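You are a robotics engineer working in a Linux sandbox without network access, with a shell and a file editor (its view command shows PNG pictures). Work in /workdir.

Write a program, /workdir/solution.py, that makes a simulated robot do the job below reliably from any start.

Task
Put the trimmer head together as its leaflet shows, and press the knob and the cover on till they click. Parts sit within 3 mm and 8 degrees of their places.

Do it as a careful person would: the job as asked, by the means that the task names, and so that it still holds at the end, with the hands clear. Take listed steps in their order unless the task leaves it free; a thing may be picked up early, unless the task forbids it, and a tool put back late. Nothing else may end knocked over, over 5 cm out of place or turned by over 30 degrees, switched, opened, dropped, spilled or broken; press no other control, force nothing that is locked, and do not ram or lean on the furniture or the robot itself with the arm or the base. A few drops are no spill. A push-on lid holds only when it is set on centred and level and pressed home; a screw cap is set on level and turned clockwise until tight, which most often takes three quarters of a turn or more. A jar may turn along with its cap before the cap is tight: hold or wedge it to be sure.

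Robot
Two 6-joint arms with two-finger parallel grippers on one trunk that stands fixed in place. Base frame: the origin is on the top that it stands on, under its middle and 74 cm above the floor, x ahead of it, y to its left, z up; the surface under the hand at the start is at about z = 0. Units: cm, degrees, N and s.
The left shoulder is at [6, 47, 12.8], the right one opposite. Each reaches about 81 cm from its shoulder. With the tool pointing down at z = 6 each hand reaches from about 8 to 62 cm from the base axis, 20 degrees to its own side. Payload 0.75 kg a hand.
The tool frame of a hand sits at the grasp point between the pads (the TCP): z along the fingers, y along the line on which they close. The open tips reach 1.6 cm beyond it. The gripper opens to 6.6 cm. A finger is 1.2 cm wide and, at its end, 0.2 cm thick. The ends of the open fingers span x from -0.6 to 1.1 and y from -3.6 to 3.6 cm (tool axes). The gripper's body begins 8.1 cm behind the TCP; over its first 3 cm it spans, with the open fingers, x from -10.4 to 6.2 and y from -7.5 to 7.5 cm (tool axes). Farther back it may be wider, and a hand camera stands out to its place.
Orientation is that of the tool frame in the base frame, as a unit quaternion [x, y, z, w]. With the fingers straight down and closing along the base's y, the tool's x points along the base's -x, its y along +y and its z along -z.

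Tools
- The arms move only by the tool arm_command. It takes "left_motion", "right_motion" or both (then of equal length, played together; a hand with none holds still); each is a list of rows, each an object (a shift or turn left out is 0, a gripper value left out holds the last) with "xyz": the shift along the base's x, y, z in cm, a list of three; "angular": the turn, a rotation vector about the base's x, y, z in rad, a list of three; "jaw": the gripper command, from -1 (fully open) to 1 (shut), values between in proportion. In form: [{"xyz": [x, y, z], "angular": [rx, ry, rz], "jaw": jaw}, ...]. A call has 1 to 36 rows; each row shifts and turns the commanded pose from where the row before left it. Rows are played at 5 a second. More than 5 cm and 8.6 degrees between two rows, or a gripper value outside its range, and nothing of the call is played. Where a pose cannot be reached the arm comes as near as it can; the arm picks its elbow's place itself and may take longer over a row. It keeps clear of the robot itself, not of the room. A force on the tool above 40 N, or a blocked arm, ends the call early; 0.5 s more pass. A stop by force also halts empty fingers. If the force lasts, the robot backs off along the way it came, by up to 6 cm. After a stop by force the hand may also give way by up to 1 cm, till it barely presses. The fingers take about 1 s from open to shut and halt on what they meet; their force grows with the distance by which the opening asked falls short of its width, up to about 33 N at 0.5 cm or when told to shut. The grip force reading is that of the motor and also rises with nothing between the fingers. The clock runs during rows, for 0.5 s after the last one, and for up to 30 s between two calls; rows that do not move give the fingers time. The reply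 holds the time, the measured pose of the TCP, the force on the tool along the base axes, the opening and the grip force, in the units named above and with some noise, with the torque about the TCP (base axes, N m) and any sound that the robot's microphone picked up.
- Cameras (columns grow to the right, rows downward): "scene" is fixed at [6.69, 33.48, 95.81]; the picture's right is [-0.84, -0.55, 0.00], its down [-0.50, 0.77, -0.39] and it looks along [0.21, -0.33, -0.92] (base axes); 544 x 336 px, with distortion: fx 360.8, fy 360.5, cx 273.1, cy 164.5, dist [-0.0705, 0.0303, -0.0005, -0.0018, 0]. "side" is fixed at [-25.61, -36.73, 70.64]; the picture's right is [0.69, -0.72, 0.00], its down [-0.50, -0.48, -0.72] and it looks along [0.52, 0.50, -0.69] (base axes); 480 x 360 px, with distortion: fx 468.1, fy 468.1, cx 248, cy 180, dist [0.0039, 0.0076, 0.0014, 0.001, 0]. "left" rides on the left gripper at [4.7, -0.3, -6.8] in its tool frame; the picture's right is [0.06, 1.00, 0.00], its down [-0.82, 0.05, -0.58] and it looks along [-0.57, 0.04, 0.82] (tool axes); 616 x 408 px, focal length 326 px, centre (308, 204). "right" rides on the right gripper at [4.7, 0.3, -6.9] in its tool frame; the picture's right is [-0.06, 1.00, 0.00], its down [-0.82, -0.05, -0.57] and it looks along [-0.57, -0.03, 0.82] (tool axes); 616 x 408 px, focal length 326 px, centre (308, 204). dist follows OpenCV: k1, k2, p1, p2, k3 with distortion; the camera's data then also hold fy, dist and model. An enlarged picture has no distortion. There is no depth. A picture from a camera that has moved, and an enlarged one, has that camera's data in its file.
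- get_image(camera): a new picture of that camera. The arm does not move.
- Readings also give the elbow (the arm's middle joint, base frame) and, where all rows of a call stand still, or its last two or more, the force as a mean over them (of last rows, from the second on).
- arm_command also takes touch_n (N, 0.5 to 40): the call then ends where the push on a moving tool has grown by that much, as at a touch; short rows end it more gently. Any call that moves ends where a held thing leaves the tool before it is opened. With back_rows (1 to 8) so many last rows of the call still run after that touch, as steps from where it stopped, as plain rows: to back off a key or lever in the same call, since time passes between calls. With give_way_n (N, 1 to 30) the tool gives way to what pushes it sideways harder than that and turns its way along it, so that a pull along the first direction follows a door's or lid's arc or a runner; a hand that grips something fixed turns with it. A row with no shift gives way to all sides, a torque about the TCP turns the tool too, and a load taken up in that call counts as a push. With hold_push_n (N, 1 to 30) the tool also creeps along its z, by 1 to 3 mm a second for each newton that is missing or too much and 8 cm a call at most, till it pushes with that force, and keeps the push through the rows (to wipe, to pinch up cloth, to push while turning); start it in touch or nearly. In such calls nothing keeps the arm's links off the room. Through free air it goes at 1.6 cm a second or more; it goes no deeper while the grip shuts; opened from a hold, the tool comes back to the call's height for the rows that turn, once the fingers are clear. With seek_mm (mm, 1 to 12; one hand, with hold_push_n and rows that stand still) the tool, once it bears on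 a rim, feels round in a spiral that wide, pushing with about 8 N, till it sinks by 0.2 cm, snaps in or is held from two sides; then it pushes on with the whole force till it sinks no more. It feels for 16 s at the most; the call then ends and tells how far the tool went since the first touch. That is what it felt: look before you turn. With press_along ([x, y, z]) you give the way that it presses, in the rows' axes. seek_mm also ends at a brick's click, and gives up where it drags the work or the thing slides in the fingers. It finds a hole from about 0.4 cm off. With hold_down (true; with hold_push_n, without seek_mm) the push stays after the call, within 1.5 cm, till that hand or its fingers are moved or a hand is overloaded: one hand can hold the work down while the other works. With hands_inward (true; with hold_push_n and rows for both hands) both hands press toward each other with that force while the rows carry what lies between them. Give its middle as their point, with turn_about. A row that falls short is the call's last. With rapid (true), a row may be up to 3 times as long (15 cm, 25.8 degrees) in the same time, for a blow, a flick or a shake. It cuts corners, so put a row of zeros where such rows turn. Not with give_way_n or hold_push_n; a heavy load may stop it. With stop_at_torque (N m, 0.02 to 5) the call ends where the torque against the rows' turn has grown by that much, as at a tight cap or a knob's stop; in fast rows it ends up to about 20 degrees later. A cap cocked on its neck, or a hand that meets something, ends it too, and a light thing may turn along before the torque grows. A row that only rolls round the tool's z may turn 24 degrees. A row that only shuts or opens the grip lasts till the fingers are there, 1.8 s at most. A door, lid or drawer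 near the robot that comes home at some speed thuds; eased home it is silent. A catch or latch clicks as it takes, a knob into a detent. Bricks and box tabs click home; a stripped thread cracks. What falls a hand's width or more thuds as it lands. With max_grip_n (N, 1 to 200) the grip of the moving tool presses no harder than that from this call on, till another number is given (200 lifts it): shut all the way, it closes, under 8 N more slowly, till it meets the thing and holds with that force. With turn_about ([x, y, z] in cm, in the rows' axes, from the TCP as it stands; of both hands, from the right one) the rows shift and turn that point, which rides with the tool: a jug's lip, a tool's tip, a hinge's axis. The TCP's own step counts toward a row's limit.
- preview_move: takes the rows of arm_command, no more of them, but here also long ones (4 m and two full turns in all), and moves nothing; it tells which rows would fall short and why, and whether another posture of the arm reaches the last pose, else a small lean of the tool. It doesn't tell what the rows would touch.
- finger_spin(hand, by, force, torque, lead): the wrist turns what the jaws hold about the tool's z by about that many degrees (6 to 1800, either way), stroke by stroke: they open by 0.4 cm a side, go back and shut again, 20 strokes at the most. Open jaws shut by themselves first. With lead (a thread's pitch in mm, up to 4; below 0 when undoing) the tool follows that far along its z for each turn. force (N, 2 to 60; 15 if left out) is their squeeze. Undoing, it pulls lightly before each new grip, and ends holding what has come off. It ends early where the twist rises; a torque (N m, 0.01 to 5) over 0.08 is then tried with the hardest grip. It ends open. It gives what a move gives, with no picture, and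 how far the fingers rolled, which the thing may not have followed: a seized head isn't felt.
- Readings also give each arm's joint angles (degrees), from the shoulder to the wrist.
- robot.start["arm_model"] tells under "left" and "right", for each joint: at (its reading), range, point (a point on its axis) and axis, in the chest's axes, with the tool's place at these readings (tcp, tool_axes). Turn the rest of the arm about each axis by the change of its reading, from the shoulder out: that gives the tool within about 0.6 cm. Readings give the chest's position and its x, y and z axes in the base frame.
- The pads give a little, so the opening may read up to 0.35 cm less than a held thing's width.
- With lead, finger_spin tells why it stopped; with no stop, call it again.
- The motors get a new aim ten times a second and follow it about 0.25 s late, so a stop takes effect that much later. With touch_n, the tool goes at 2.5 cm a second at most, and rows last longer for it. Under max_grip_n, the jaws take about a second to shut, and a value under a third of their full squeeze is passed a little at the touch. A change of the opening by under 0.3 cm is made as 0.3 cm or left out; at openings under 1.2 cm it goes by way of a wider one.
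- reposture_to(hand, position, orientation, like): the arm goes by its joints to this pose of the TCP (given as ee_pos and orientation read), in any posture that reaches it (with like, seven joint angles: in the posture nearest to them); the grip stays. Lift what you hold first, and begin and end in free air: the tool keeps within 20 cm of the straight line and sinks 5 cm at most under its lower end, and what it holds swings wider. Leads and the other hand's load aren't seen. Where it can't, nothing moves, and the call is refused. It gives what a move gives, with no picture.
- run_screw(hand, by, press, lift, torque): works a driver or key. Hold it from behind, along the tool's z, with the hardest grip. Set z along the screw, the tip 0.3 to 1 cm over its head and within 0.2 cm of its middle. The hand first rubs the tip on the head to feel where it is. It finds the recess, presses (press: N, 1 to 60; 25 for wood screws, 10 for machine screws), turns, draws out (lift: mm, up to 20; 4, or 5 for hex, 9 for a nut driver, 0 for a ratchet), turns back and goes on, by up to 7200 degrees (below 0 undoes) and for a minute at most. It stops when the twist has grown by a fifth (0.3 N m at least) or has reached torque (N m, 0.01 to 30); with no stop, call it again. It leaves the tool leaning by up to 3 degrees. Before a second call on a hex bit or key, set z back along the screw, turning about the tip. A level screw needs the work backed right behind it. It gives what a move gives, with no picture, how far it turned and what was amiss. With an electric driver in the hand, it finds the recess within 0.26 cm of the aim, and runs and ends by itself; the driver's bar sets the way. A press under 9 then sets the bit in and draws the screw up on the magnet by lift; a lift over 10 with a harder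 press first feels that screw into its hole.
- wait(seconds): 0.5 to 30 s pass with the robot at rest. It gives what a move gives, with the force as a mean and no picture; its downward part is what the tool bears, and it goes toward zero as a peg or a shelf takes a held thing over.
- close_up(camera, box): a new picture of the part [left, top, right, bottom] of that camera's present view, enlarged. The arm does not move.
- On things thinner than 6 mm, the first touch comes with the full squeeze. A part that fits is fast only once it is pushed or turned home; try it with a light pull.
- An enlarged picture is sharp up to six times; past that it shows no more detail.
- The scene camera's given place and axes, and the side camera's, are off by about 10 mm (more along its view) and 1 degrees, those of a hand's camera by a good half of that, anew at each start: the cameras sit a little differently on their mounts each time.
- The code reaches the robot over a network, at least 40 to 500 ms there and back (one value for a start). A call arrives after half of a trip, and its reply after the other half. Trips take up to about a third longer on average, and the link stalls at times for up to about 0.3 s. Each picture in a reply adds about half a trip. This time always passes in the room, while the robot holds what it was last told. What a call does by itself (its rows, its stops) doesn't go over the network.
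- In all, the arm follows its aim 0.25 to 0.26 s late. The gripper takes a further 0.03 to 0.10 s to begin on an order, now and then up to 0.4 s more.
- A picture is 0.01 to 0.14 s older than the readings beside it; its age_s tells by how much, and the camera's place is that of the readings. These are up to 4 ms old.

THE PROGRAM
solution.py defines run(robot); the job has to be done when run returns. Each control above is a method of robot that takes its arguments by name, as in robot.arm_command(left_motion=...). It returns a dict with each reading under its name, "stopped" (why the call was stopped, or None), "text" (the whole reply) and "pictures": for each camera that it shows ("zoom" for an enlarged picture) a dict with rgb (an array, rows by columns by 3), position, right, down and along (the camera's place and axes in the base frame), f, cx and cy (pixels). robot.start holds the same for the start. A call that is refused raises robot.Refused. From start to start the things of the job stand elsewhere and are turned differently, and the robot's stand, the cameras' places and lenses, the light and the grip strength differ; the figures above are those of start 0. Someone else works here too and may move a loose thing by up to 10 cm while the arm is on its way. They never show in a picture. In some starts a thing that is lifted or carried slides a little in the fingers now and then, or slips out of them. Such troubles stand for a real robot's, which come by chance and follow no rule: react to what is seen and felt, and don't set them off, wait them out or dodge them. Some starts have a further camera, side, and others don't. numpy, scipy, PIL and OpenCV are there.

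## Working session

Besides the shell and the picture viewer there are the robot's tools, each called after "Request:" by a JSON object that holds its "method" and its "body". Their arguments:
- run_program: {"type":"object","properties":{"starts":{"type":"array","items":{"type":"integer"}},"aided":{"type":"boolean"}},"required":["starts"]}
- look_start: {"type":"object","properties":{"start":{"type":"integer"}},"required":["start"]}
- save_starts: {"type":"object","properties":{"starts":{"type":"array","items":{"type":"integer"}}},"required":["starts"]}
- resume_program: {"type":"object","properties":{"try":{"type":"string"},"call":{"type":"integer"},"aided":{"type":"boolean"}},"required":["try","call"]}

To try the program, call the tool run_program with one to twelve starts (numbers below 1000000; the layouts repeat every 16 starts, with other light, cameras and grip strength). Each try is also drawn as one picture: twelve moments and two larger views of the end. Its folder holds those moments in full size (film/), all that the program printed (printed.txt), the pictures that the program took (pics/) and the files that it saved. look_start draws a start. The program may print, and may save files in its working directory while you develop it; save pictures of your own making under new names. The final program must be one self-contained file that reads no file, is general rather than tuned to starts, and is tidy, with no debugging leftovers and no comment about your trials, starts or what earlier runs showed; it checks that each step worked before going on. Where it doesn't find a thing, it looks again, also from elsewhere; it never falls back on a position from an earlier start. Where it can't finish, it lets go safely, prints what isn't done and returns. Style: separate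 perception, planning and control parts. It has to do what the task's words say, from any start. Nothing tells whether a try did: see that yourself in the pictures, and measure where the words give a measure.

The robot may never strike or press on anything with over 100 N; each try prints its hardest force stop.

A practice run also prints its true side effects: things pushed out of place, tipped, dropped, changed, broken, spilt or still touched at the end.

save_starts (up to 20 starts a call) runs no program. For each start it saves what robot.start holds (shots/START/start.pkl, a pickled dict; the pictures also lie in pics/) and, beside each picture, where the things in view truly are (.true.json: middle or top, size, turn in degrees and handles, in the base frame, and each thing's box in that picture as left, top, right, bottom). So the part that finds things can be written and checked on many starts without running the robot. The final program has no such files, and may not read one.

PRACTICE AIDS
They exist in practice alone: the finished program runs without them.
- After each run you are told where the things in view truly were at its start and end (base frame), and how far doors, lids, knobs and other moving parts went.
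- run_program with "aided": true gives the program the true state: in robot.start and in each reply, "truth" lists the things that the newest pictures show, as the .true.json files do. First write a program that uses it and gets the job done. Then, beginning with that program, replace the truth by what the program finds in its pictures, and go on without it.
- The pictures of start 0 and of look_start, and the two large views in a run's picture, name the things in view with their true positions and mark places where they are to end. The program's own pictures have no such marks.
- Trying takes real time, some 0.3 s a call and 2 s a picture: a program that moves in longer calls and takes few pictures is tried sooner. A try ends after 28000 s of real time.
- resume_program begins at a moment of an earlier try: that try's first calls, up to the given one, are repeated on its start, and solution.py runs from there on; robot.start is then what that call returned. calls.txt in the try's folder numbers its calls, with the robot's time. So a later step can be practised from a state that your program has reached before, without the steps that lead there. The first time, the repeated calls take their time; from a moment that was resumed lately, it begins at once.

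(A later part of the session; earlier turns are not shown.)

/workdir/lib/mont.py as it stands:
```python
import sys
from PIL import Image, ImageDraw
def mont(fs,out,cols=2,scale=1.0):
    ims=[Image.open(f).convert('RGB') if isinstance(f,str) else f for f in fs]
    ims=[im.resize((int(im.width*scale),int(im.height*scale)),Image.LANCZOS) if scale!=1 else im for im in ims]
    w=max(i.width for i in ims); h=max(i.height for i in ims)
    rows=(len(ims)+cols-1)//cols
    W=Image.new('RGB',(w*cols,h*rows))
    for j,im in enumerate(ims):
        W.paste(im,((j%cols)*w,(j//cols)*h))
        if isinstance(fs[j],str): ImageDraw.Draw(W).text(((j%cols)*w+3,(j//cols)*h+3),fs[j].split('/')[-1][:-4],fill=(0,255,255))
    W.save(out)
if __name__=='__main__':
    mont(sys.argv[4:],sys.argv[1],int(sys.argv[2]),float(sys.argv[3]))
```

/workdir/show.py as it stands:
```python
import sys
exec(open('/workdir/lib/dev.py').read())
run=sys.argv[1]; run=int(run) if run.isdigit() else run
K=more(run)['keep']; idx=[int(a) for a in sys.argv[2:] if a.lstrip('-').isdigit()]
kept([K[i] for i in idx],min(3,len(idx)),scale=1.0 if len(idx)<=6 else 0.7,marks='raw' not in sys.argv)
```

View /workdir/tmp/m.png

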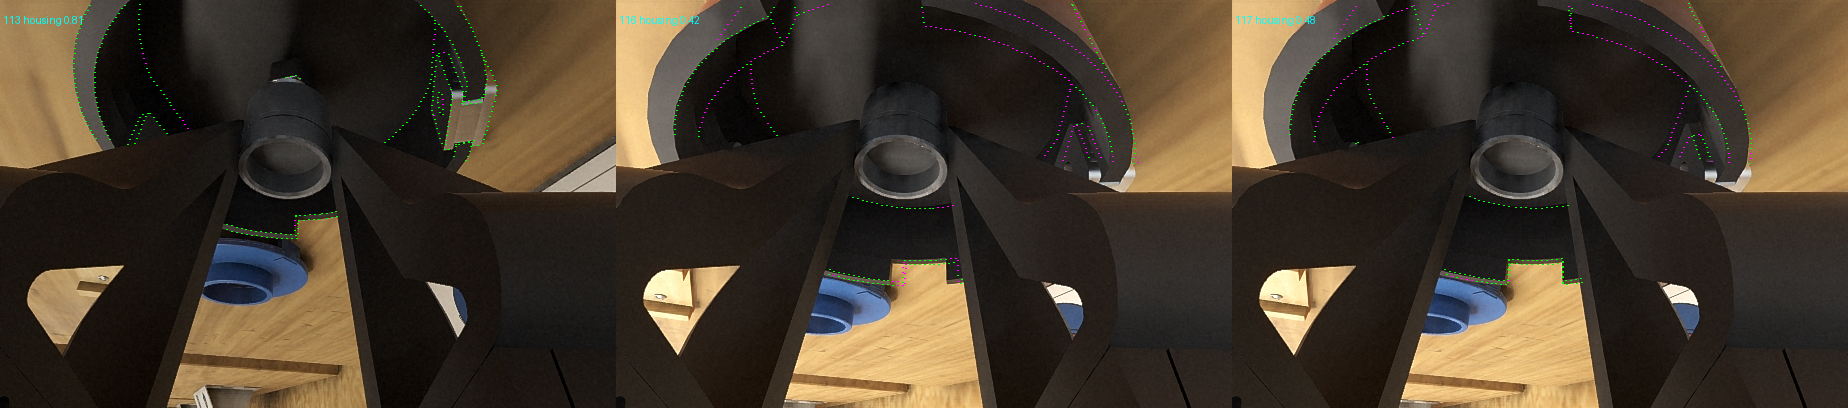

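```bash
cd /workdir && awk '/TAKE.*cover/{f=1} f{print; n++} n>150{exit}' runs/034_start49/notes.txt | cut -c1-165
```

```text
[413] TAKE right cover   cpu 121
[414]     r 10r tip [ 42.67 -19.53  10.61] w6.59 [8.7, 7.2, 0.6]  
[416]   find#170 r cover TRAC 0.82 n411 at [ 43.84 -19.85  -0.02] yaw -31.4 d [-0.01 -0.15 -0.02] [0.  0.  0.3]
[417]     r 7r tip [ 43.77 -19.89   3.57] w6.59 [-2.4, -0.7, 2.8]  
[418]   find#171 r cover TRAC 0.79 n454 at [ 43.84 -19.89   0.01] yaw -31.0 d [ 0.01 -0.05  0.01] [0.1 0.  0.4]
[419]     r 6r tip [ 43.84 -19.73   1.77] w6.59 [0.7, 1.6, 2.0]  
[420]     r 3r tip [ 43.83 -19.93   1.61] w6.59 [2.5, 1.3, 0.0]  
[421]   find#172 r cover TRAC 0.77 n505 at [ 43.83 -19.88   0.02] yaw -30.9 d [-0.01  0.02  0.02] [0.1 0.  0.1]
[422]     r 6r tip [ 43.88 -19.91   1.6 ] w5.33 [3.8, 3.2, 1.2]  
[423]   find#173 r cover TRAC 0.78 n489 at [ 43.88 -19.87   0.02] yaw -30.6 d [0.04 0.01 0.02] [0.1 0.  0.3]
[424]     r 5r tip [ 43.87 -19.83   3.03] w5.33 [-2.7, -1.1, -4.9]  part [ 43.86 -19.79   1.43] t0.2 y-30.8 
[424] FIT right  cpu 122
[424] PEER right  cpu 122
[425]     r 16r tip [49.88 -7.44  9.35] w5.26 [-5.0, -4.6, -0.7]  part [49.84 -7.43  7.75] t0.1 y32.4 
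[426]   find#174 r cover HELD 0.76 n471 at [49.91 -7.4   7.53] yaw 33.3 d [-0.    0.01 -0.24] [0.2 0.1 0.9]
[426]   find#175 r cover HELD 0.76 n470 at [49.91 -7.4   7.53] yaw 33.2 d [-0.    0.   -0.24] [0.2 0.1 0.8]
[426]   find#176 r housing TRAC 0.84 n120 at [42.3  -3.36  0.02] yaw 33.4 d [0.1  0.06 0.02] [-0.   0.   0.8]
[427]     r 9r tip [42.17 -3.67  9.3 ] w5.26 [-6.2, -6.5, -1.3]  part [42.13 -3.67  7.47] t0.4 y32.6 
[428]     r 6r tip [42.41 -3.44  8.03] w5.26 [0.3, 1.3, 2.9]  part [42.39 -3.42  6.19] t0.4 y32.6 
[429]     r 3r tip [42.24 -3.43  8.03] w5.26 [2.5, 2.1, -0.5]  part [42.2  -3.41  6.19] t0.4 y32.8 
[430]   find#177 r cover HELD 0.77 n473 at [42.29 -3.34  6.2 ] yaw 31.8 d [ 0.01  0.01 -0.01] [-0.  0. -1.]
[430]   find#178 r cover HELD 0.77 n473 at [42.29 -3.34  6.2 ] yaw 31.9 d [ 0.    0.01 -0.01] [-0.  0. -1.]
[431]   find#179 r housing TRAC 0.82 n163 at [42.25 -3.4   0.  ] yaw 32.1 d [0.05 0.01 0.  ] [-0.1  0.2 -0.4]
[432]     r 5r tip [42.25 -3.62  7.14] w5.26 [-1.2, -3.0, 0.4]  part [42.21 -3.62  5.29] t0.4 y32.2 
[433]     r 3r tip [42.26 -3.4   7.51] w5.26 [-4.7, -6.1, -3.1]  part [42.23 -3.38  5.67] t0.3 y32.3 
[434]     r 6r tip [42.34 -3.35  7.36] w5.26 [5.4, 6.9, 2.9]  part [42.32 -3.32  5.51] t0.3 y31.9 
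[435]     r 6r tip [42.34 -3.41  6.89] w5.26 [6.9, 9.0, 1.8]  part [42.32 -3.38  5.05] t0.3 y32.1 
[436]     r 6r tip [42.33 -3.46  6.48] w5.26 [-6.5, -8.0, -1.2]  part [42.3  -3.43  4.63] t0.1 y31.9 
[437]     r 6r tip [42.34 -3.45  6.26] w5.26 [-0.1, -0.5, 0.3]  part [42.31 -3.43  4.42] t0.2 y32.2 
[438]     r 6r tip [42.36 -3.43  5.81] w5.26 [-0.4, -0.2, 1.3]  part [42.33 -3.41  3.96] t0.2 y32.2 
[439]     r 6r tip [42.39 -3.37  5.65] w5.26 [-0.4, 0.7, 0.3]  part [42.37 -3.34  3.8 ] t0.5 y31.9 
[440]     r 7r tip [42.43 -3.33  5.64] w5.26 [-3.9, -4.6, 3.5]  part [42.41 -3.3   3.8 ] t0.6 y32.1 
[441]     r 4r tip [42.33 -3.44  5.66] w5.26 [-5.3, -6.6, 3.0]  part [42.31 -3.42  3.81] t0.2 y32.4 
[442]     r 4r tip [42.26 -3.5   5.65] w5.26 [0.6, 0.8, 6.6]  part [42.22 -3.49  3.8 ] t0.2 y33.3 
[443]     r 4r tip [42.27 -3.53  5.64] w5.26 [-5.5, -7.0, 4.1]  part [42.24 -3.52  3.8 ] t0.3 y31.3 
[444]     r 4r tip [42.18 -3.45  5.64] w5.26 [-0.1, 0.2, 6.2]  part [42.16 -3.44  3.79] t0.3 y35.0 
[445]     r 4r tip [42.43 -3.42  5.59] w5.26 [6.6, 5.9, 8.0]  part [42.4  -3.39  3.75] t0.2 y29.6 
[446]     r 9r tip [42.52 -3.34  7.75] w5.26 [-3.0, -3.4, -4.6]  part [42.5  -3.31  5.9 ] t0.4 y29.4 
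[447]     r 3r tip [42.37 -3.28  7.8 ] w5.26 [3.6, 5.6, -0.3]  part [42.35 -3.25  5.95] t0.4 y32.1 
[448]     r 3r tip [42.37 -3.36  7.79] w5.26 [3.3, 4.6, -1.2]  part [42.35 -3.33  5.95] t0.3 y32.1 
[449]     r 3r tip [42.24 -3.38  7.87] w5.26 [3.2, 5.3, -0.2]  part [42.21 -3.36  6.02] t0.1 y32.3 
[450]   find#180 r cover HELD 0.78 n476 at [42.26 -3.34  6.05] yaw 31.6 d [-0.01  0.01  0.04] [-0.1  0.4 -0.7]
[450]   find#181 r cover HELD 0.78 n476 at [42.26 -3.34  6.05] yaw 31.7 d [-0.01  0.01  0.04] [-0.1  0.4 -0.6]
[451]   find#182 r housing TRAC 0.83 n153 at [42.3  -3.37  0.  ] yaw 32.4 d [0.04 0.03 0.  ] [-0.1  0.1  0.3]
[452]     r 5r tip [42.29 -3.34  7.37] w5.26 [6.1, 8.4, 1.1]  part [42.26 -3.31  5.56] t0.2 y32.6 
[453]     r 3r tip [42.27 -3.43  7.35] w5.26 [-1.1, -2.2, -2.2]  part [42.24 -3.4   5.54] t0.2 y32.4 
[454]     r 3r tip [42.37 -3.39  7.39] w5.26 [4.8, 4.7, 0.4]  part [42.35 -3.36  5.58] t0.1 y32.3 
[455]     r 3r tip [42.39 -3.41  7.39] w5.26 [4.0, 5.1, -0.7]  part [42.37 -3.38  5.58] t0.2 y32.3 
[456]     r 3r tip [42.33 -3.42  7.39] w5.26 [-1.7, -2.9, -2.5]  part [42.3  -3.39  5.59] t0.0 y32.2 
[457]     r 6r tip [42.37 -3.37  7.22] w5.26 [-0.4, -0.1, 0.2]  part [42.34 -3.34  5.41] t0.2 y32.4 
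[458]     r 6r tip [42.38 -3.38  7.02] w5.26 [5.8, 7.0, 1.8]  part [42.36 -3.34  5.21] t0.3 y32.3 
[459]     r 6r tip [42.29 -3.52  6.4 ] w5.26 [-3.5, -3.2, 0.0]  part [42.25 -3.51  4.59] t0.4 y32.3 
[460]     r 7r tip [42.31 -3.45  6.21] w5.26 [-0.2, 0.1, 0.0]  part [42.28 -3.43  4.41] t0.1 y32.6 
[461]     r 6r tip [42.35 -3.41  6.03] w5.26 [0.6, -0.1, 0.0]  part [42.33 -3.38  4.23] t0.1 y32.4 
[462]     r 6r tip [42.25 -3.48  5.64] w5.26 [-1.1, -0.9, 3.1]  part [42.22 -3.46  3.84] t0.2 y32.2 
[463]     r 7r tip [42.34 -3.38  5.61] w5.26 [3.3, 4.3, 5.6]  part [42.32 -3.34  3.81] t0.2 y32.3 
[464]     r 4r tip [42.34 -3.38  5.6 ] w5.26 [1.4, 1.5, 5.9]  part [42.32 -3.34  3.8 ] t0.2 y32.4 
[465]     r 4r tip [42.28 -3.4   5.6 ] w5.26 [1.9, 1.8, 6.1]  part [42.25 -3.37  3.79] t0.1 y33.9 
[466]     r 4r tip [42.27 -3.48  5.58] w5.26 [5.8, 6.5, 9.7]  part [42.24 -3.45  3.77] t0.1 y31.7 
[467]     r 4r tip [42.13 -3.58  5.55] w5.18 [-7.4, -7.8, 3.4]  part [42.1  -3.57  3.74] t0.6 y35.6 
[468]     r 4r tip [42.25 -3.6   5.51] w5.18 [-4.0, -5.4, 5.4]  part [42.21 -3.58  3.71] t0.6 y30.2 
[469]     r 9r tip [42.17 -3.62  7.66] w5.18 [-2.1, -2.8, -4.7]  part [42.12 -3.61  5.85] t0.7 y30.1 
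[469] PEER right  cpu 125
[470]     r 7r tip [49.91 -7.09  9.7 ] w5.18 [0.9, 2.4, 1.6]  part [49.89 -7.06  7.89] t0.1 y32.7 
[471]   find#183 r cover HELD 0.74 n475 at [49.98 -6.97  8.01] yaw 32.2 d [0.02 0.07 0.11] [ 0.6 -0.3 -0.5]
[471]   find#184 r cover HELD 0.74 n475 at [49.98 -6.97  8.01] yaw 32.2 d [0.02 0.07 0.11] [ 0.6 -0.3 -0.5]
[471]   find#185 r housing TRAC 0.86 n101 at [42.27 -3.42  0.03] yaw 32.9 d [-0.03 -0.05  0.03] [0.  0.  0.4]
[472]     r 7r tip [42.39 -3.57  9.54] w5.18 [9.5, 11.6, 0.9]  part [42.37 -3.49  7.84] t0.1 y32.1 
[473]     r 7r tip [42.35 -3.64  7.7 ] w5.18 [-2.2, -2.3, 0.8]  part [42.33 -3.57  6.  ] t0.2 y32.5 
[474]     r 3r tip [42.29 -3.52  7.76] w5.18 [-1.3, -1.7, -2.6]  part [42.27 -3.43  6.05] t0.3 y32.0 
[475]   find#186 r cover HELD 0.77 n470 at [42.35 -3.39  6.07] yaw 32.2 d [ 0.01  0.01 -0.01] [-0.  -0.   0.2]
[475]   find#187 r cover HELD 0.77 n470 at [42.35 -3.39  6.07] yaw 32.2 d [ 0.01  0.01 -0.01] [-0.  -0.   0.2]
[476]   find#188 r housing TRAC 0.86 n160 at [42.27 -3.39  0.01] yaw 32.3 d [-0.02 -0.01  0.01] [-0.   0.1 -0.1]
[477]     r 5r tip [42.33 -3.48  7.57] w5.18 [5.2, 5.7, 1.6]  part [42.32 -3.38  5.86] t0.2 y32.4 
[478]     r 3r tip [42.21 -3.43  7.56] w5.18 [-2.7, -2.8, -1.5]  part [42.19 -3.33  5.85] t0.4 y32.3 
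[479]     r 3r tip [42.32 -3.38  7.51] w5.18 [7.9, 10.1, 0.7]  part [42.31 -3.27  5.8 ] t0.5 y32.2 
[480]     r 3r tip [42.1  -3.5   7.49] w5.18 [-1.8, -2.1, -2.1]  part [42.08 -3.41  5.77] t0.5 y32.2 
[481]     r 3r tip [42.14 -3.53  7.22] w5.18 [-7.1, -9.8, -2.0]  part [42.12 -3.44  5.51] t0.4 y32.3 
[482]     r 3r tip [42.28 -3.44  7.25] w5.18 [-0.4, -0.7, -1.8]  part [42.27 -3.34  5.54] t0.2 y32.4 
[483]     r 6r tip [42.3  -3.43  7.12] w5.18 [1.1, 0.5, 1.1]  part [42.29 -3.33  5.41] t0.3 y32.0 
[484]     r 4r tip [42.06 -3.73  6.44] w5.18 [-4.4, -5.9, -0.1]  part [42.02 -3.66  4.73] t1.0 y32.1 
[485]     r 7r tip [42.21 -3.56  5.96] w5.18 [-2.3, -3.2, -2.2]  part [42.19 -3.47  4.24] t0.2 y32.1 
[486]     r 7r tip [42.33 -3.46  5.67] w5.18 [1.1, 2.5, 3.2]  part [42.33 -3.36  3.95] t0.3 y32.0 
[487]     r 6r tip [42.38 -3.35  5.51] w5.18 [-3.6, -4.2, 1.2]  part [42.38 -3.25  3.8 ] t0.6 y31.9 
[488]     r 7r tip [42.4  -3.32  5.52] w5.18 [-7.3, -7.7, 2.0]  part [42.4  -3.22  3.8 ] t0.7 y32.2 
[489]     r 4r tip [42.29 -3.45  5.52] w5.18 [-2.6, -3.3, 4.2]  part [42.29 -3.36  3.81] t0.2 y32.2 
[490]     r 4r tip [42.2  -3.52  5.5 ] w5.18 [-3.8, -4.3, 4.4]  part [42.18 -3.43  3.79] t0.1 y33.5 
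[491]     r 4r tip [42.32 -3.51  5.52] w5.18 [6.7, 7.2, 9.9]  part [42.31 -3.41  3.81] t0.2 y31.6 
[492]     r 4r tip [42.21 -3.45  5.5 ] w5.15 [-3.0, -3.5, 5.0]  part [42.21 -3.36  3.79] t0.3 y34.9 
[493]     r 4r tip [42.38 -3.48  5.51] w5.15 [2.3, 2.7, 7.7]  part [42.38 -3.38  3.8 ] t0.3 y30.0 
[494]     r 9r tip [42.46 -3.34  7.52] w5.15 [7.2, 8.2, -1.2]  part [42.47 -3.23  5.81] t0.7 y30.0 
[495]     r 3r tip [42.26 -3.34  7.81] w5.15 [2.7, 4.3, -0.1]  part [42.26 -3.24  6.1 ] t0.5 y32.6 
[496]     r 3r tip [42.29 -3.38  7.76] w5.15 [3.0, 3.2, -0.6]  part [42.29 -3.28  6.05] t0.5 y32.0 
[497]     r 3r tip [42.16 -3.53  7.88] w5.15 [-5.2, -6.7, -3.8]  part [42.15 -3.44  6.17] t0.1 y32.1 
[498]     r 3r tip [42.19 -3.53  7.88] w5.15 [-1.7, -2.7, -2.9]  part [42.19 -3.44  6.17] t0.2 y32.3 
[499]   find#189 r cover HELD 0.77 n464 at [42.27 -3.4   6.21] yaw 37.0 d [-0.    0.01  0.02] [0.  0.1 4.7]
[499]   find#190 r cover HELD 0.77 n464 at [42.27 -3.4   6.21] yaw 37.0 d [-0.    0.01  0.02] [0.  0.1 4.7]
[500]   find#191 r housing TRAC 0.84 n164 at [42.34 -3.32  0.01] yaw 32.3 d [0.06 0.07 0.01] [-0.1  0.1  0. ]
[501]     r 5r tip [42.49 -3.59  7.19] w5.15 [3.3, 3.9, 2.3]  part [42.5  -3.49  5.49] t0.2 y32.4 
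[502]     r 3r tip [42.43 -3.47  7.55] w5.15 [-1.7, -3.0, -1.3]  part [42.43 -3.36  5.86] t0.3 y32.4 
[503]     r 3r tip [42.3  -3.57  7.54] w5.15 [-2.0, -2.2, -0.9]  part [42.29 -3.47  5.84] t0.4 y32.2 
[504]     r 3r tip [42.38 -3.46  7.59] w5.15 [-2.4, -2.1, -0.3]  part [42.37 -3.35  5.9 ] t0.4 y32.3 
[505]     r 3r tip [42.36 -3.5   7.25] w5.15 [4.7, 4.9, 1.5]  part [42.35 -3.38  5.56] t0.4 y32.2 
[506]     r 7r tip [42.53 -3.54  6.94] w5.15 [1.4, 2.9, 3.0]  part [42.54 -3.43  5.24] t0.3 y32.4 
[507]     r 7r tip [42.51 -3.48  6.64] w5.15 [1.7, 1.9, 3.8]  part [42.52 -3.37  4.94] t0.5 y32.3 
[508]     r 7r tip [42.46 -3.39  6.18] w5.15 [3.8, 4.1, 3.1]  part [42.46 -3.28  4.49] t0.3 y32.4 
[509]     r 7r tip [42.33 -3.57  5.75] w5.15 [3.4, 4.6, 0.4]  part [42.33 -3.47  4.06] t0.2 y32.3 
[510]     r 7r tip [42.4  -3.47  5.51] w5.15 [2.9, 4.3, 4.6]  part [42.4  -3.36  3.81] t0.2 y32.1 
[511]     r 6r tip [42.51 -3.33  5.5 ] w5.15 [-0.5, 1.4, 6.4]  part [42.52 -3.21  3.8 ] t0.7 y32.1 
[512]     r 4r tip [42.34 -3.49  5.5 ] w5.15 [-5.3, -8.0, 2.6]  part [42.34 -3.39  3.8 ] t0.1 y32.5 
[513]     r 4r tip [42.27 -3.48  5.51] w5.15 [-5.0, -5.0, 3.1]  part [42.26 -3.38  3.81] t0.2 y34.0 
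[514]     r 4r tip [42.42 -3.48  5.5 ] w5.15 [5.7, 5.7, 7.9]  part [42.42 -3.38  3.8 ] t0.0 y31.7 
[515]     r 4r tip [42.22 -3.46  5.49] w5.15 [-6.7, -8.0, 2.5]  part [42.21 -3.36  3.79] t0.3 y35.3 
[516]     r 4r tip [42.39 -3.51  5.47] w5.15 [5.2, 6.5, 8.6]  part [42.4  -3.41  3.77] t0.1 y30.4 
[517]     r 9r tip [42.42 -3.46  7.52] w5.15 [5.3, 6.3, -2.8]  part [42.42 -3.36  5.82] t0.1 y30.3 
[517] PEER right  cpu 129
[518]     r 7r tip [49.68 -7.62  9.7 ] w5.15 [1.2, 0.3, 1.6]  part [49.69 -7.51  8.01] t0.3 y32.5 
[519]   find#192 r cover HELD 0.75 n468 at [49.75 -7.51  8.05] yaw 32.3 d [0.   0.   0.02] [ 0.3 -0.1 -0.1]
[519]   find#193 r cover HELD 0.75 n468 at [49.75 -7.51  8.05] yaw 32.3 d [0.   0.   0.02] [ 0.3 -0.1 -0.1]
[519]   find#194 r housing TRAC 0.86 n105 at [42.37 -3.33  0.05] yaw 33.0 d [ 0.03 -0.    0.05] [0.1 0.  0.6]
[520]     r 7r tip [42.1  -3.61  9.29] w5.15 [3.1, 2.5, -2.0]  part [42.08 -3.53  7.61] t0.7 y32.5 
[521]     r 6r tip [42.29 -3.47  7.63] w5.15 [-2.5, -3.4, 0.4]  part [42.29 -3.37  5.95] t0.1 y32.3 
[522]   find#195 r cover HELD 0.77 n465 at [42.33 -3.38  5.94] yaw 33.6 d [ 0.01  0.01 -0.01] [-0.   0.   1.4]
[522]   find#196 r cover HELD 0.77 n466 at [42.33 -3.38  5.94] yaw 33.7 d [ 0.01  0.01 -0.01] [-0.   0.   1.4]
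[523]   find#197 r housing TRAC 0.85 n142 at [42.37 -3.33  0.01] yaw 32.9 d [ 0.03 -0.01  0.01] [-0.   0.1  0.6]
[524]     r 4r tip [42.42 -3.39  7.24] w5.15 [-4.0, -5.8, -0.6]  part [42.43 -3.29  5.55] t0.1 y33.0 
[525]     r 6r tip [42.47 -3.37  7.02] w5.15 [-1.6, -3.2, -0.8]  part [42.48 -3.26  5.33] t0.2 y33.0 
[526]     r 6r tip [42.47 -3.25  6.87] w5.15 [5.6, 6.4, 2.0]  part [42.49 -3.14  5.18] t0.5 y32.9 
[527]     r 4r tip [42.31 -3.47  6.53] w5.15 [-0.3, -0.1, 2.3]  part [42.3  -3.38  4.84] t0.4 y33.1 
[528]     r 7r tip [42.42 -3.38  6.27] w5.15 [-1.1, -1.5, -1.1]  part [42.43 -3.27  4.58] t0.1 y33.1 
[529]     r 6r tip [42.44 -3.29  6.14] w5.15 [-0.4, 0.4, -0.3]  part [42.45 -3.18  4.45] t0.4 y33.2 
[530]     r 4r tip [42.17 -3.61  5.68] w5.15 [-4.3, -6.4, 0.0]  part [42.16 -3.53  3.99] t1.0 y33.2 
[531]     r 7r tip [42.46 -3.25  5.5 ] w5.15 [6.8, 9.6, 3.0]  part [42.47 -3.14  3.81] t0.4 y33.1 
[532]     r 7r tip [42.51 -3.25  5.5 ] w5.15 [6.7, 10.2, 3.2]  part [42.53 -3.13  3.81] t0.7 y32.7 
[533]     r 4r tip [42.47 -3.27  5.49] w5.15 [4.8, 5.2, 7.5]  part [42.48 -3.15  3.8 ] t0.6 y32.8 
[534]     r 4r tip [42.41 -3.26  5.49] w5.15 [2.1, 2.6, 5.3]  part [42.42 -3.15  3.81] t0.5 y34.3 
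[535]     r 4r tip [42.32 -3.4   5.48] w5.15 [0.7, -0.1, 5.9]  part [42.32 -3.3   3.8 ] t0.2 y32.4 
[536]     r 4r tip [42.19 -3.37  5.49] w5.15 [-8.7, -9.4, 4.7]  part [42.18 -3.28  3.8 ] t0.4 y36.0 
[537]     r 4r tip [42.43 -3.37  5.47] w5.15 [-0.5, -1.9, 5.6]  part [42.43 -3.26  3.78] t0.2 y30.9 
[538]     r 9r tip [42.4  -3.32  7.69] w5.15 [-2.5, -2.6, -4.6]  part [42.4  -3.21  6.  ] t0.3 y30.9 
[539]     r 3r tip [42.3  -3.29  7.52] w5.15 [7.9, 11.3, 1.1]  part [42.3  -3.18  5.83] t0.1 y33.3 
[540]     r 3r tip [42.35 -3.51  7.51] w5.15 [1.5, 0.9, -1.6]  part [42.36 -3.42  5.83] t0.4 y32.7 
[541]   find#198 r cover HELD 0.77 n466 at [42.45 -3.39  5.86] yaw 32.2 d [0.   0.   0.01] [ 0.2 -0.1 -0.5]
[541]   find#199 r cover HELD 0.76 n466 at [42.45 -3.39  5.86] yaw 32.2 d [0.   0.   0.01] [ 0.2 -0.1 -0.5]
[542]   find#200 r housing TRAC 0.84 n138 at [42.39 -3.27  0.02] yaw 32.3 d [0.03 0.06 0.02] [-0.1  0.1 -0.6]
[543]     r 4r tip [42.35 -3.34  7.45] w5.15 [3.7, 4.6, 0.8]  part [42.36 -3.23  5.77] t0.3 y33.0 
[544]     r 3r tip [42.3  -3.4   7.41] w5.15 [2.5, 2.8, 0.2]  part [42.31 -3.3   5.73] t0.1 y33.0 
[545]     r 3r tip [42.3  -3.46  7.04] w5.15 [6.2, 6.6, 0.3]  part [42.31 -3.36  5.36] t0.2 y33.1 
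[546]     r 3r tip [42.27 -3.51  7.24] w5.15 [-5.0, -6.9, -3.5]  part [42.28 -3.41  5.56] t0.2 y33.0 
[547]     r 3r tip [42.27 -3.51  7.26] w5.15 [-2.9, -3.2, -2.1]  part [42.27 -3.41  5.59] t0.2 y32.8 
[548]     r 3r tip [42.41 -3.38  7.26] w5.15 [7.9, 11.7, 0.9]  part [42.42 -3.28  5.58] t0.5 y32.8 
```

```bash
cd /workdir && grep -B14 -A12 SETBACK runs/034_start53/notes.txt | cut -c1-165; cat lib/dev.py | sed -n 20,80p
```

```text
[80]   find#50 l eyelet REST 0.81 n123 at [20.96 29.49 -0.01] yaw 68.1 d [ 0.21 -0.01 -0.01] [ 0.   0.  68.1]
[80]   find#51 l hub REST 0.17 n349 at [20.59 29.06 -0.  ] yaw 0.0 d [-0.16 -0.44 -0.  ] [0. 0. 0.]
[80]   find#52 l spring REST 0.23 n436 at [21.05 29.75  0.  ] yaw 174.5 d [0.3  0.25 0.  ] [  0.    0.  174.5]
[80] OVERVIEW cpu 31
[81]     l 15r tip [27.59 47.08 26.41] w6.6 [-0.4, -0.8, -4.0]  
[83] TAKE left eyelet   cpu 33
[84]     l 15r tip [ 9.04 31.91  9.38] w6.6 [1.4, -2.4, 1.4]  
[86]   find#53 l eyelet TRAC 0.77 n137 at [ 7.63 33.91  0.01] yaw 17.9 d [-0.02 -0.01  0.01] [ 0. -0.  0.]
[87]     l 7r tip [ 7.7  33.79  2.79] w3.12 [2.3, -3.1, 0.9]  
[89]   find#54 l eyelet TRAC 0.76 n257 at [ 7.66 33.91 -0.03] yaw 17.9 d [ 0.03  0.   -0.03] [ 0. -0. -0.]
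[90]     l 6r tip [ 7.67 33.89  0.67] w3.12 [0.4, -3.6, 0.5]  
[92]   find#55 l eyelet TRAC 0.77 n310 at [ 7.66 33.9  -0.02] yaw 17.9 d [-0.   -0.01 -0.02] [ 0.1 -0.   0. ]
[93]     l 6r tip [ 7.66 33.94  0.66] w0.84 [0.2, -3.7, 0.9]  
[95]   find#56 l eyelet TRAC 0.34 n190 at [ 7.47 33.84 -0.01] yaw 20.4 d [-0.19 -0.06 -0.01] [-0.  -0.   2.5]
[95] SETBACK the eyelet is not in the fingers as it should be
[95] RECOVER cpu 34
[96]     l 6r tip [ 7.66 33.95  0.64] w2.24 [-0.2, -2.2, 0.5]  
[97]     l 7r tip [ 7.66 33.86  3.66] w2.24 [-1.5, 1.9, -3.4]  
[98]     r 6r tip [ 27.51 -47.11  26.42] w6.6 [1.1, 0.6, 0.2]  
[99]     l 24r tip [12.99 34.32 30.44] w6.6 [-1.0, 2.0, -6.2]  
[100] SCAN left cpu 35
[101]   find#57 l eyelet REST 0.74 n158 at [ 7.66 33.96 -0.01] yaw 35.2 d [ 0.16 -0.04 -0.01] [ 0.   0.  35.2]
[101]   find#58 l hub REST 0.19 n328 at [ 8.25 34.25 -0.01] yaw 0.0 d [ 0.75  0.25 -0.01] [ 0. -0.  0.]
[101]   find#59 l spring REST 0.25 n408 at [ 7.58 33.91  0.02] yaw 147.4 d [ 0.08 -0.09  0.02] [ -0.    0.1 147.4]
[101] TAKE left eyelet   cpu 36
[102]     l 24r tip [ 8.95 32.03  9.47] w6.6 [1.1, -1.6, 1.8]  
[104]   find#60 l eyelet TRAC 0.82 n121 at [ 7.66 33.93  0.  ] yaw 35.2 d [ 0.   -0.03  0.  ] [ 0. -0. -0.]
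--
[295]     l 4r tip [24.81 -1.26  2.82] w1.92 [0.5, 2.0, 4.9]  part [24.87 -1.37  1.86] t0.2 y-121.2 
[296]     l 4r tip [24.87 -1.41  2.83] w1.92 [2.6, -4.8, 0.1]  part [24.94 -1.53  1.86] t0.3 y-120.8 
[296] LET_GO left cpu 75
[297]     l 6r tip [24.86 -1.42  2.83] w3.32 [-0.4, -0.1, 0.6]  
[298]     l 7r tip [24.87 -1.44  5.71] w3.32 [-0.5, 1.1, -4.3]  
[298] SITS left spring cpu 75
[299]     l 5r tip [23.88  2.01 12.48] w6.6 [3.1, -9.7, -0.6]  
[301]   find#121 l housing TRAC 0.82 n1099 at [24.9  -1.44 -0.03] yaw 89.7 d [ 0.03 -0.05 -0.03] [ 0.1 -0.1 -0.1]
[302]   find#122 l spring SEAT 0.76 n764 at [24.85 -1.48  1.9 ] yaw -118.4 d [-0.05 -0.04  0.09] [0.5 0.1 1.9]
[302] TAKE left spool   cpu 84
[303]     l 10r tip [31.4 19.4 12.2] w6.6 [3.8, -4.3, -0.9]  
[305]   find#123 l spool TRAC 0.78 n415 at [31.45 19.36  0.03] yaw 0.0 d [ 0.02 -0.03  0.03] [0. 0. 0.]
[306]     l 7r tip [31.43 19.33  5.32] w5.4 [-1.5, -1.2, 2.1]  
[308]   find#124 l spool TRAC 0.09 n528 at [31.74 18.28 -0.01] yaw -0.0 d [ 0.29 -1.08 -0.01] [ 0. -0. -0.]
[308] SETBACK the spool is not where it was
[308] RECOVER cpu 85
[309]     l 6r tip [31.47 19.42  5.29] w6.6 [0.2, 1.4, 1.7]  
[310]     l 7r tip [31.37 19.5   8.21] w6.6 [1.4, -0.8, -4.0]  
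[311]     r 6r tip [ 27.47 -47.14  26.45] w6.6 [0.3, -0.9, -0.5]  
[312]     l 8r tip [29.5  21.99 22.75] w6.6 [-1.7, 0.1, -4.1]  
[313] SCAN left cpu 85
[314]   find#125 l spool REST 0.80 n543 at [36.85 21.53  0.01] yaw 0.0 d [0.35 0.03 0.01] [-0. -0.  0.]
[314] TAKE left spool   cpu 90
[315]     l 8r tip [36.06 22.39 12.21] w6.6 [0.3, -1.4, 3.0]  
[317]   find#126 l spool TRAC 0.78 n378 at [36.85 21.49  0.03] yaw -0.0 d [ 0.   -0.03  0.03] [ 0.  0. -0.]
[318]     l 7r tip [36.9  21.5   5.25] w5.4 [-1.0, 0.9, 1.0]  
[320]   find#127 l spool TRAC 0.77 n465 at [36.85 21.52  0.04] yaw -0.0 d [-0.    0.02  0.04] [0.1 0.1 0. ]
    return im
def lastrun(): return sorted(glob.glob('/workdir/runs/*'))[-1]
def rundir(n): return glob.glob(f'/workdir/runs/{n:03d}_*')[0] if isinstance(n,int) else '/workdir/runs/'+n
def views(n):
    """groups of pictures taken from one spot in an experiment log"""
    L=pickle.load(open(rundir(n)+'/log.pkl','rb')); out=[]; st=None; cur=None; truth=None
    for e in L:
        if 'left_ee_pos' in e['r']: st=e['r']; cur=None
        if e['name'] in('get_image','close_up'):
            cam=e['kw']['camera']; p=Picture(list(e['pics'].values())[0])
            if cur is None or cur['cam']!=cam:
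                cur=dict(cam=cam,pics=[],st=st,tag=e.get('tag',''),start=L[0]['r'],truth=e['r'].get('truth')); out.append(cur)
            cur['pics'].append(p)
    return out
def bundle(make,params,items,free,rounds=(3,2,1.2,1.0,1.0),verbose=True):
    """items: dicts with pics, place, screens. Fits shape parameters and the poses."""
    params=dict(params); free=list(free); p0=np.array([params[k] for k in free])
    for sigma in rounds:
        cache={}
        def get(kw):
            key=str(kw)
            if key not in cache: cache[key]=(make(**params,**kw),[make(**{**params,k:params[k]+1e-3},**kw) for k in free])
            return cache[key]
        outs=[]
        for it in items:
            os_=[]
            for p in it['pics']:
                shape,shapes=get(getattr(p,'kw',{}))
                eye=inv(it['place'])[:3,3]; s0=shape.segments(eye); ds=[(s.segments(eye)-s0)/1e-3 for s in shapes]
                o=Outline(p,shape,it['place'],it.get('screens'),spacing=3)
                if not len(o): continue
                o.search(3*sigma+2); o.base=o.points.copy()
                o.D=np.stack([d[o.index,0]*(1-o.share)+d[o.index,1]*o.share for d in ds],-1); os_.append(o)
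            outs.append(os_)
        x=np.zeros(len(free)); n=len(free)
        for _ in range(12):
            N=n+6*len(items); H=np.eye(N)*1e-1; g=np.zeros(N); H[:n,:n]+=np.eye(n)*30; g[:n]+=30*(p0-np.array([params[k] for k in free])-x)
            for i,(it,os_) in enumerate(zip(items,outs)):
                idx=np.r_[np.arange(n),n+6*i+np.arange(6)]
                if 'spread' in it:
                    S=np.diag(1/np.array(it['spread'])**2); H[np.ix_(idx[n:],idx[n:])]+=S; g[idx[n:]]+=S@untwist(inv(it['place'])@it['prior'])
                for o in os_:
                    o.points=o.base+o.D@x
                    m,t=o.misses(it['place'],sigma); J=o.jacobian(it['place'])
                    J=np.column_stack([np.einsum('ij,ijk->ik',J[:,:3],o.D),J])
                    H[np.ix_(idx,idx)]+=(J.T*t)@J; g[idx]+=(J.T*t)@m
            d=np.linalg.solve(H,g)*1.3; x+=d[:n]
            for i,it in enumerate(items): it['place']=it['place']@twist(d[n+6*i:n+6*i+6])
        for k,v in zip(free,x): params[k]+=v
    sd=np.sqrt(np.diag(np.linalg.inv(H)))[:n]
    for it,os_ in zip(items,outs):
        it['share']=np.concatenate([o.misses(it['place'],1.2)[1] for o in os_]).mean() if os_ else 0
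    if verbose:
        print('  '.join(f'{k}={params[k]:.3f}({s*1000:.0f})' for k,s in zip(free,sd))); print('shares',np.round([it['share'] for it in items],2))
    return params
def plot(series,xl=None,yl=None,size=(380,280),title='',lines=False):
    im=Image.new('RGB',size,'white'); d=ImageDraw.Draw(im); X=np.concatenate([np.ravel(s[0]) for s in series]); Y=np.concatenate([np.ravel(s[1]) for s in series])
    xl=xl or (X.min(),X.max()+1e-9); yl=yl or (Y.min(),Y.max()+1e-9)
    f=lambda x,y:(30+(x-xl[0])/(xl[1]-xl[0])*(size[0]-40),size[1]-20-(y-yl[0])/(yl[1]-yl[0])*(size[1]-35))
    def ticks(l):
        s=10**np.floor(np.log10((l[1]-l[0])/4)); s*=[k for k in(1,2,5,10) if (l[1]-l[0])/(s*k)<=9][0]; return np.arange(np.ceil(l[0]/s)*s,l[1],s)
```

```bash
cd /workdir && python3 show.py 034_start49 173 174 177 189 195 179 && awk '/SETBACK the cover/{f=1} f{print; n++} n>75{exit}' runs/034_start49/notes.txt | grep -v "REST 0.[0-4]" | cut -c1-165; grep "cover HELD" runs/034_start49/notes.txt | awk 'NR%2==0' | cut -c1-140
```

```text
[647] SETBACK the cover does not go in
[647] RECOVER cpu 139
[648]     l 6r tip [27.47 47.13 26.31] w6.59 [0.0, 0.5, 0.2]  
[649]     r 6r tip [42.33 -3.46  8.09] w5.15 [5.7, 7.4, -1.8]  part [42.38 -3.32  6.09] t0.1 y28.9 
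[650]     r 5r tip [42.35 -3.45  9.71] w5.15 [4.8, 5.8, -1.8]  part [42.4  -3.31  7.7 ] t0.1 y29.1 
[650] PUT right  cpu 139
[651]     r 21r tip [ 24.   -33.03   3.69] w5.15 [3.7, 4.8, -0.7]  part [ 24.11 -32.92   1.69] t0.3 y0.2 
[652]   find#219 r cover HELD 0.76 n454 at [ 24.16 -32.91   1.71] yaw 1.0 d [0.   0.01 0.01] [ 0.2 -0.4  0.8]
[652]   find#220 r cover HELD 0.76 n454 at [ 24.16 -32.91   1.71] yaw 1.0 d [0.   0.01 0.01] [ 0.2 -0.4  0.8]
[653]     r 6r tip [ 23.92 -33.19   2.39] w5.15 [-0.3, -0.6, 1.7]  part [ 24.02 -33.1    0.39] t0.1 y0.1 
[654]     r 7r tip [ 24.16 -32.98   1.96] w5.15 [0.3, -0.6, 10.2]  part [ 24.28 -32.88  -0.03] t0.5 y-0.2 
[654] LET_GO right cpu 140
[655]     r 6r tip [ 24.06 -33.05   1.82] w6.55 [2.2, 0.2, 3.1]  
[656]     r 6r tip [ 24.04 -33.11   3.79] w6.55 [-0.3, 0.7, -3.5]  
[657]     r 13r tip [ 27.67 -47.12  26.26] w6.55 [-4.8, 1.1, -5.7]  
[658]     l 19r tip [40.97  4.86 21.78] w6.59 [-6.2, 7.9, -3.2]  
[659] SCAN left cpu 140
[660]     l 22r tip [27.67 46.97 26.35] w6.59 [3.3, -0.8, 1.4]  
[661]     r 9r tip [ 21.34 -35.74  24.49] w6.55 [2.5, 1.4, 2.4]  
[662] SCAN right cpu 140
[663]   find#221 r cover REST 0.85 n539 at [ 24.27 -32.82  -0.05] yaw -18.5 d [ 0.02 -0.07 -0.05] [  0.    0.  -18.5]
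[663] OVERVIEW cpu 142
[664]     r 9r tip [ 27.58 -46.88  26.26] w6.55 [-4.8, 1.8, -5.5]  
[667]     r 10r tip [ 43.66 -36.5   25.14] w6.55 [-9.6, -3.1, -5.6]  
[668] SCAN right cpu 142
[669]     r 18r tip [ 12.43 -32.29  25.35] w6.55 [0.3, 1.3, 2.5]  
[670] SCAN right cpu 142
[671]     r 15r tip [ 27.59 -46.99  26.31] w6.55 [-6.0, 0.7, -6.8]  
[672]     l 19r tip [26.8   3.94 22.87] w6.59 [-5.3, 10.5, -5.1]  
[673] SCAN left cpu 144
[674]     l 11r tip [27.65 25.26 22.87] w6.59 [2.8, -3.0, 1.2]  
[675] SCAN left cpu 144
[676]   find#222 l housing REST 0.83 n841 at [42.27 -3.36  0.03] yaw 32.1 d [ 1.27 -2.36  0.03] [-0.1  0.  32.1]
[676] TAKE right cover   cpu 148
[677]     l 12r tip [27.79 47.01 26.35] w6.59 [5.3, 0.8, 3.4]  
[678]     r 15r tip [ 23.19 -32.32  10.57] w6.55 [2.1, 2.8, 1.5]  
[680]   find#223 r cover TRAC 0.83 n412 at [ 24.3  -32.89  -0.05] yaw -18.6 d [ 0.03 -0.07 -0.05] [ 0.   0.  -0.2]
[681]     r 7r tip [ 24.26 -32.74   3.73] w6.55 [-0.9, 2.1, 3.1]  
[682]     r 3r tip [ 24.36 -32.88   3.66] w6.55 [-1.1, 1.0, 0.4]  
[683]   find#224 r cover TRAC 0.79 n457 at [ 24.3  -32.9   -0.01] yaw -18.4 d [ 0.   -0.01 -0.01] [0.  0.  0.2]
[684]     r 6r tip [ 24.47 -32.9    1.72] w6.55 [2.3, 1.3, 4.1]  
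[685]     r 3r tip [ 24.27 -32.89   1.69] w6.55 [1.2, 3.3, -2.6]  
[686]   find#225 r cover TRAC 0.79 n489 at [ 24.29 -32.89   0.01] yaw -18.5 d [-0.02  0.01  0.01] [ 0.1  0.  -0.1]
[687]     r 6r tip [ 24.31 -32.9    1.69] w5.33 [0.7, 1.0, 0.0]  
[688]   find#226 r cover TRAC 0.80 n475 at [ 24.36 -32.9    0.02] yaw -18.7 d [ 0.07 -0.    0.02] [-0.  -0.1 -0.2]
[689]     r 5r tip [ 24.25 -32.97   3.12] w5.33 [-1.1, 0.4, -4.5]  part [ 24.3  -32.96   1.43] t0.1 y-18.5 
[689] FIT right  cpu 149
[689] PEER right  cpu 149
[690]     r 19r tip [ 46.69 -10.67   9.42] w5.33 [-10.2, -9.0, -2.6]  part [ 46.71 -10.64   7.73] t0.4 y32.0 
[691]   find#227 r cover HELD 0.80 n481 at [ 46.75 -10.62   7.74] yaw 32.1 d [-0.01  0.01 -0.  ] [ 0.2 -0.2 -0. ]
[691]   find#228 r cover HELD 0.80 n481 at [ 46.75 -10.62   7.74] yaw 32.1 d [-0.01  0.01 -0.  ] [ 0.2 -0.2  0. ]
[691]   find#229 r housing TRAC 0.83 n137 at [42.25 -3.32  0.03] yaw 32.0 d [-0.03  0.05  0.03] [ 0.   0.  -0.1]
[692]     r 7r tip [42.18 -3.56  9.38] w5.33 [-10.6, -13.3, -3.3]  part [42.19 -3.52  7.69] t0.2 y31.8 
[693]     r 6r tip [42.29 -3.42  7.58] w5.33 [2.9, 4.4, 2.0]  part [42.3  -3.37  5.89] t0.1 y31.9 
[694]   find#230 r cover HELD 0.79 n477 at [42.33 -3.37  5.9 ] yaw 31.8 d [ 0.   -0.   -0.01] [-0.1  0.   0. ]
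[694]   find#231 r cover HELD 0.79 n478 at [42.33 -3.37  5.9 ] yaw 31.8 d [ 0. -0. -0.] [-0.1  0.   0. ]
[695]   find#232 r housing TRAC 0.85 n147 at [42.26 -3.32  0.03] yaw 32.0 d [-0.02  0.04  0.03] [-0.   0.1 -0.1]
[696]     r 4r tip [42.24 -3.5   7.34] w5.33 [-3.0, -3.3, -1.9]  part [42.24 -3.45  5.64] t0.1 y31.8 
[697]     r 3r tip [42.27 -3.38  7.33] w5.33 [-1.1, -1.1, -1.5]  part [42.28 -3.33  5.64] t0.1 y32.0 
[698]     r 6r tip [42.33 -3.37  7.03] w5.33 [-2.6, -2.9, 1.1]  part [42.34 -3.32  5.34] t0.1 y32.3 
[699]     r 6r tip [42.24 -3.51  6.56] w5.33 [-3.2, -3.6, -2.0]  part [42.25 -3.47  4.87] t0.3 y32.0 
[700]     r 7r tip [42.38 -3.36  6.55] w5.33 [2.7, 4.4, 2.3]  part [42.4  -3.31  4.86] t0.3 y32.1 
[701]     r 4r tip [42.02 -3.53  5.92] w5.33 [-3.2, -6.7, -0.2]  part [42.   -3.49  4.23] t0.9 y32.4 
[702]     r 7r tip [42.33 -3.31  5.72] w5.33 [1.0, 2.1, 0.6]  part [42.34 -3.25  4.03] t0.3 y32.0 
[703]     r 6r tip [42.35 -3.33  5.51] w5.33 [2.0, 2.1, 0.2]  part [42.36 -3.27  3.81] t0.3 y31.9 
[704]     r 7r tip [42.35 -3.35  5.36] w5.33 [1.9, 3.6, 0.5]  part [42.37 -3.29  3.67] t0.4 y32.3 
[705]     r 4r tip [42.   -3.55  4.85] w5.33 [-8.1, -10.4, -0.6]  part [41.98 -3.52  3.15] t0.9 y32.2 
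[706]   find#233 r cover HELD 0.82 n352 at [42.04 -3.49  3.17] yaw 32.2 d [ 0.02  0.02 -0.01] [ 0.4 -0.7  0. ]
[706]   find#234 r cover HELD 0.81 n354 at [42.04 -3.49  3.17] yaw 32.2 d [ 0.02  0.02 -0.01] [ 0.4 -0.7  0. ]
[706]   find#235 r housing TRAC 0.81 n109 at [42.11 -3.44  0.07] yaw 32.1 d [-0.14 -0.13  0.07] [ 0.  -0.   0.1]
[706] PUSH_HOME right  cpu 152
[707]     r 6r tip [41.99 -3.56  4.86] w5.29 [-8.3, -9.7, 0.5]  part [42.   -3.51  3.16] t0.3 y32.5 
[708]     r 4r tip [42.02 -3.5   4.84] w5.29 [-6.3, -8.1, 9.1]  part [42.01 -3.45  3.14] t0.5 y32.3 
[709]     r 4r tip [42.   -3.47  4.79] w5.29 [0.2, 0.0, 17.2]  part [41.98 -3.41  3.09] t1.0 y32.2 
[710]     r 4r tip [42.   -3.45  4.75] w5.29 [-4.0, -5.3, 19.3]  part [41.98 -3.38  3.05] t1.4 y32.0 
[711]     r 4r tip [41.97 -3.5   4.56] w5.29 [6.3, 5.5, 25.5]  part [41.93 -3.43  2.86] t1.8 y31.7 ['heard: snap']
[426]   find#175 r cover HELD 0.76 n470 at [49.91 -7.4   7.53] yaw 33.2 d [-0.    0.   -0.24] [0.2 0.1 0.8]
[430]   find#178 r cover HELD 0.77 n473 at [42.29 -3.34  6.2 ] yaw 31.9 d [ 0.    0.01 -0.01] [-0.  0. -1.]
[450]   find#181 r cover HELD 0.78 n476 at [42.26 -3.34  6.05] yaw 31.7 d [-0.01  0.01  0.04] [-0.1  0.4 -0.6]
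[471]   find#184 r cover HELD 0.74 n475 at [49.98 -6.97  8.01] yaw 32.2 d [0.02 0.07 0.11] [ 0.6 -0.3 -0.5]
[475]   find#187 r cover HELD 0.77 n470 at [42.35 -3.39  6.07] yaw 32.2 d [ 0.01  0.01 -0.01] [-0.  -0.   0.2]
[499]   find#190 r cover HELD 0.77 n464 at [42.27 -3.4   6.21] yaw 37.0 d [-0.    0.01  0.02] [0.  0.1 4.7]
[519]   find#193 r cover HELD 0.75 n468 at [49.75 -7.51  8.05] yaw 32.3 d [0.   0.   0.02] [ 0.3 -0.1 -0.1]
[522]   find#196 r cover HELD 0.77 n466 at [42.33 -3.38  5.94] yaw 33.7 d [ 0.01  0.01 -0.01] [-0.   0.   1.4]
[541]   find#199 r cover HELD 0.76 n466 at [42.45 -3.39  5.86] yaw 32.2 d [0.   0.   0.01] [ 0.2 -0.1 -0.5]
[565]   find#202 r cover HELD 0.76 n470 at [49.58 -7.76  8.06] yaw 33.1 d [0.01 0.01 0.02] [ 0.6 -0.4 -0.1]
[569]   find#205 r cover HELD 0.76 n469 at [42.45 -3.22  6.09] yaw 32.7 d [ 0.    0.   -0.01] [-0.  -0.  -0.4]
[587]   find#208 r cover HELD 0.77 n467 at [42.26 -3.24  5.84] yaw 31.6 d [0.01 0.02 0.01] [ 0.4 -0.2 -0.3]
[609]   find#211 r cover HELD 0.77 n472 at [49.35 -7.89  8.09] yaw 31.0 d [0.01 0.01 0.02] [ 0.2 -0.2  0. ]
[613]   find#214 r cover HELD 0.76 n455 at [42.34 -3.28  5.81] yaw 30.3 d [ 0.01 -0.05 -0.38] [-2.1  0.7 -0.5]
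[630]   find#217 r cover HELD 0.76 n454 at [42.27 -3.15  6.01] yaw 30.5 d [0.   0.01 0.01] [ 0.2 -0.1 -0.4]
[652]   find#220 r cover HELD 0.76 n454 at [ 24.16 -32.91   1.71] yaw 1.0 d [0.   0.01 0.01] [ 0.2 -0.4  0.8]
[691]   find#228 r cover HELD 0.80 n481 at [ 46.75 -10.62   7.74] yaw 32.1 d [-0.01  0.01 -0.  ] [ 0.2 -0.2  0. ]
[694]   find#231 r cover HELD 0.79 n478 at [42.33 -3.37  5.9 ] yaw 31.8 d [ 0. -0. -0.] [-0.1  0.   0. ]
[706]   find#234 r cover HELD 0.81 n354 at [42.04 -3.49  3.17] yaw 32.2 d [ 0.02  0.02 -0.01] [ 0.4 -0.7  0. ]
```

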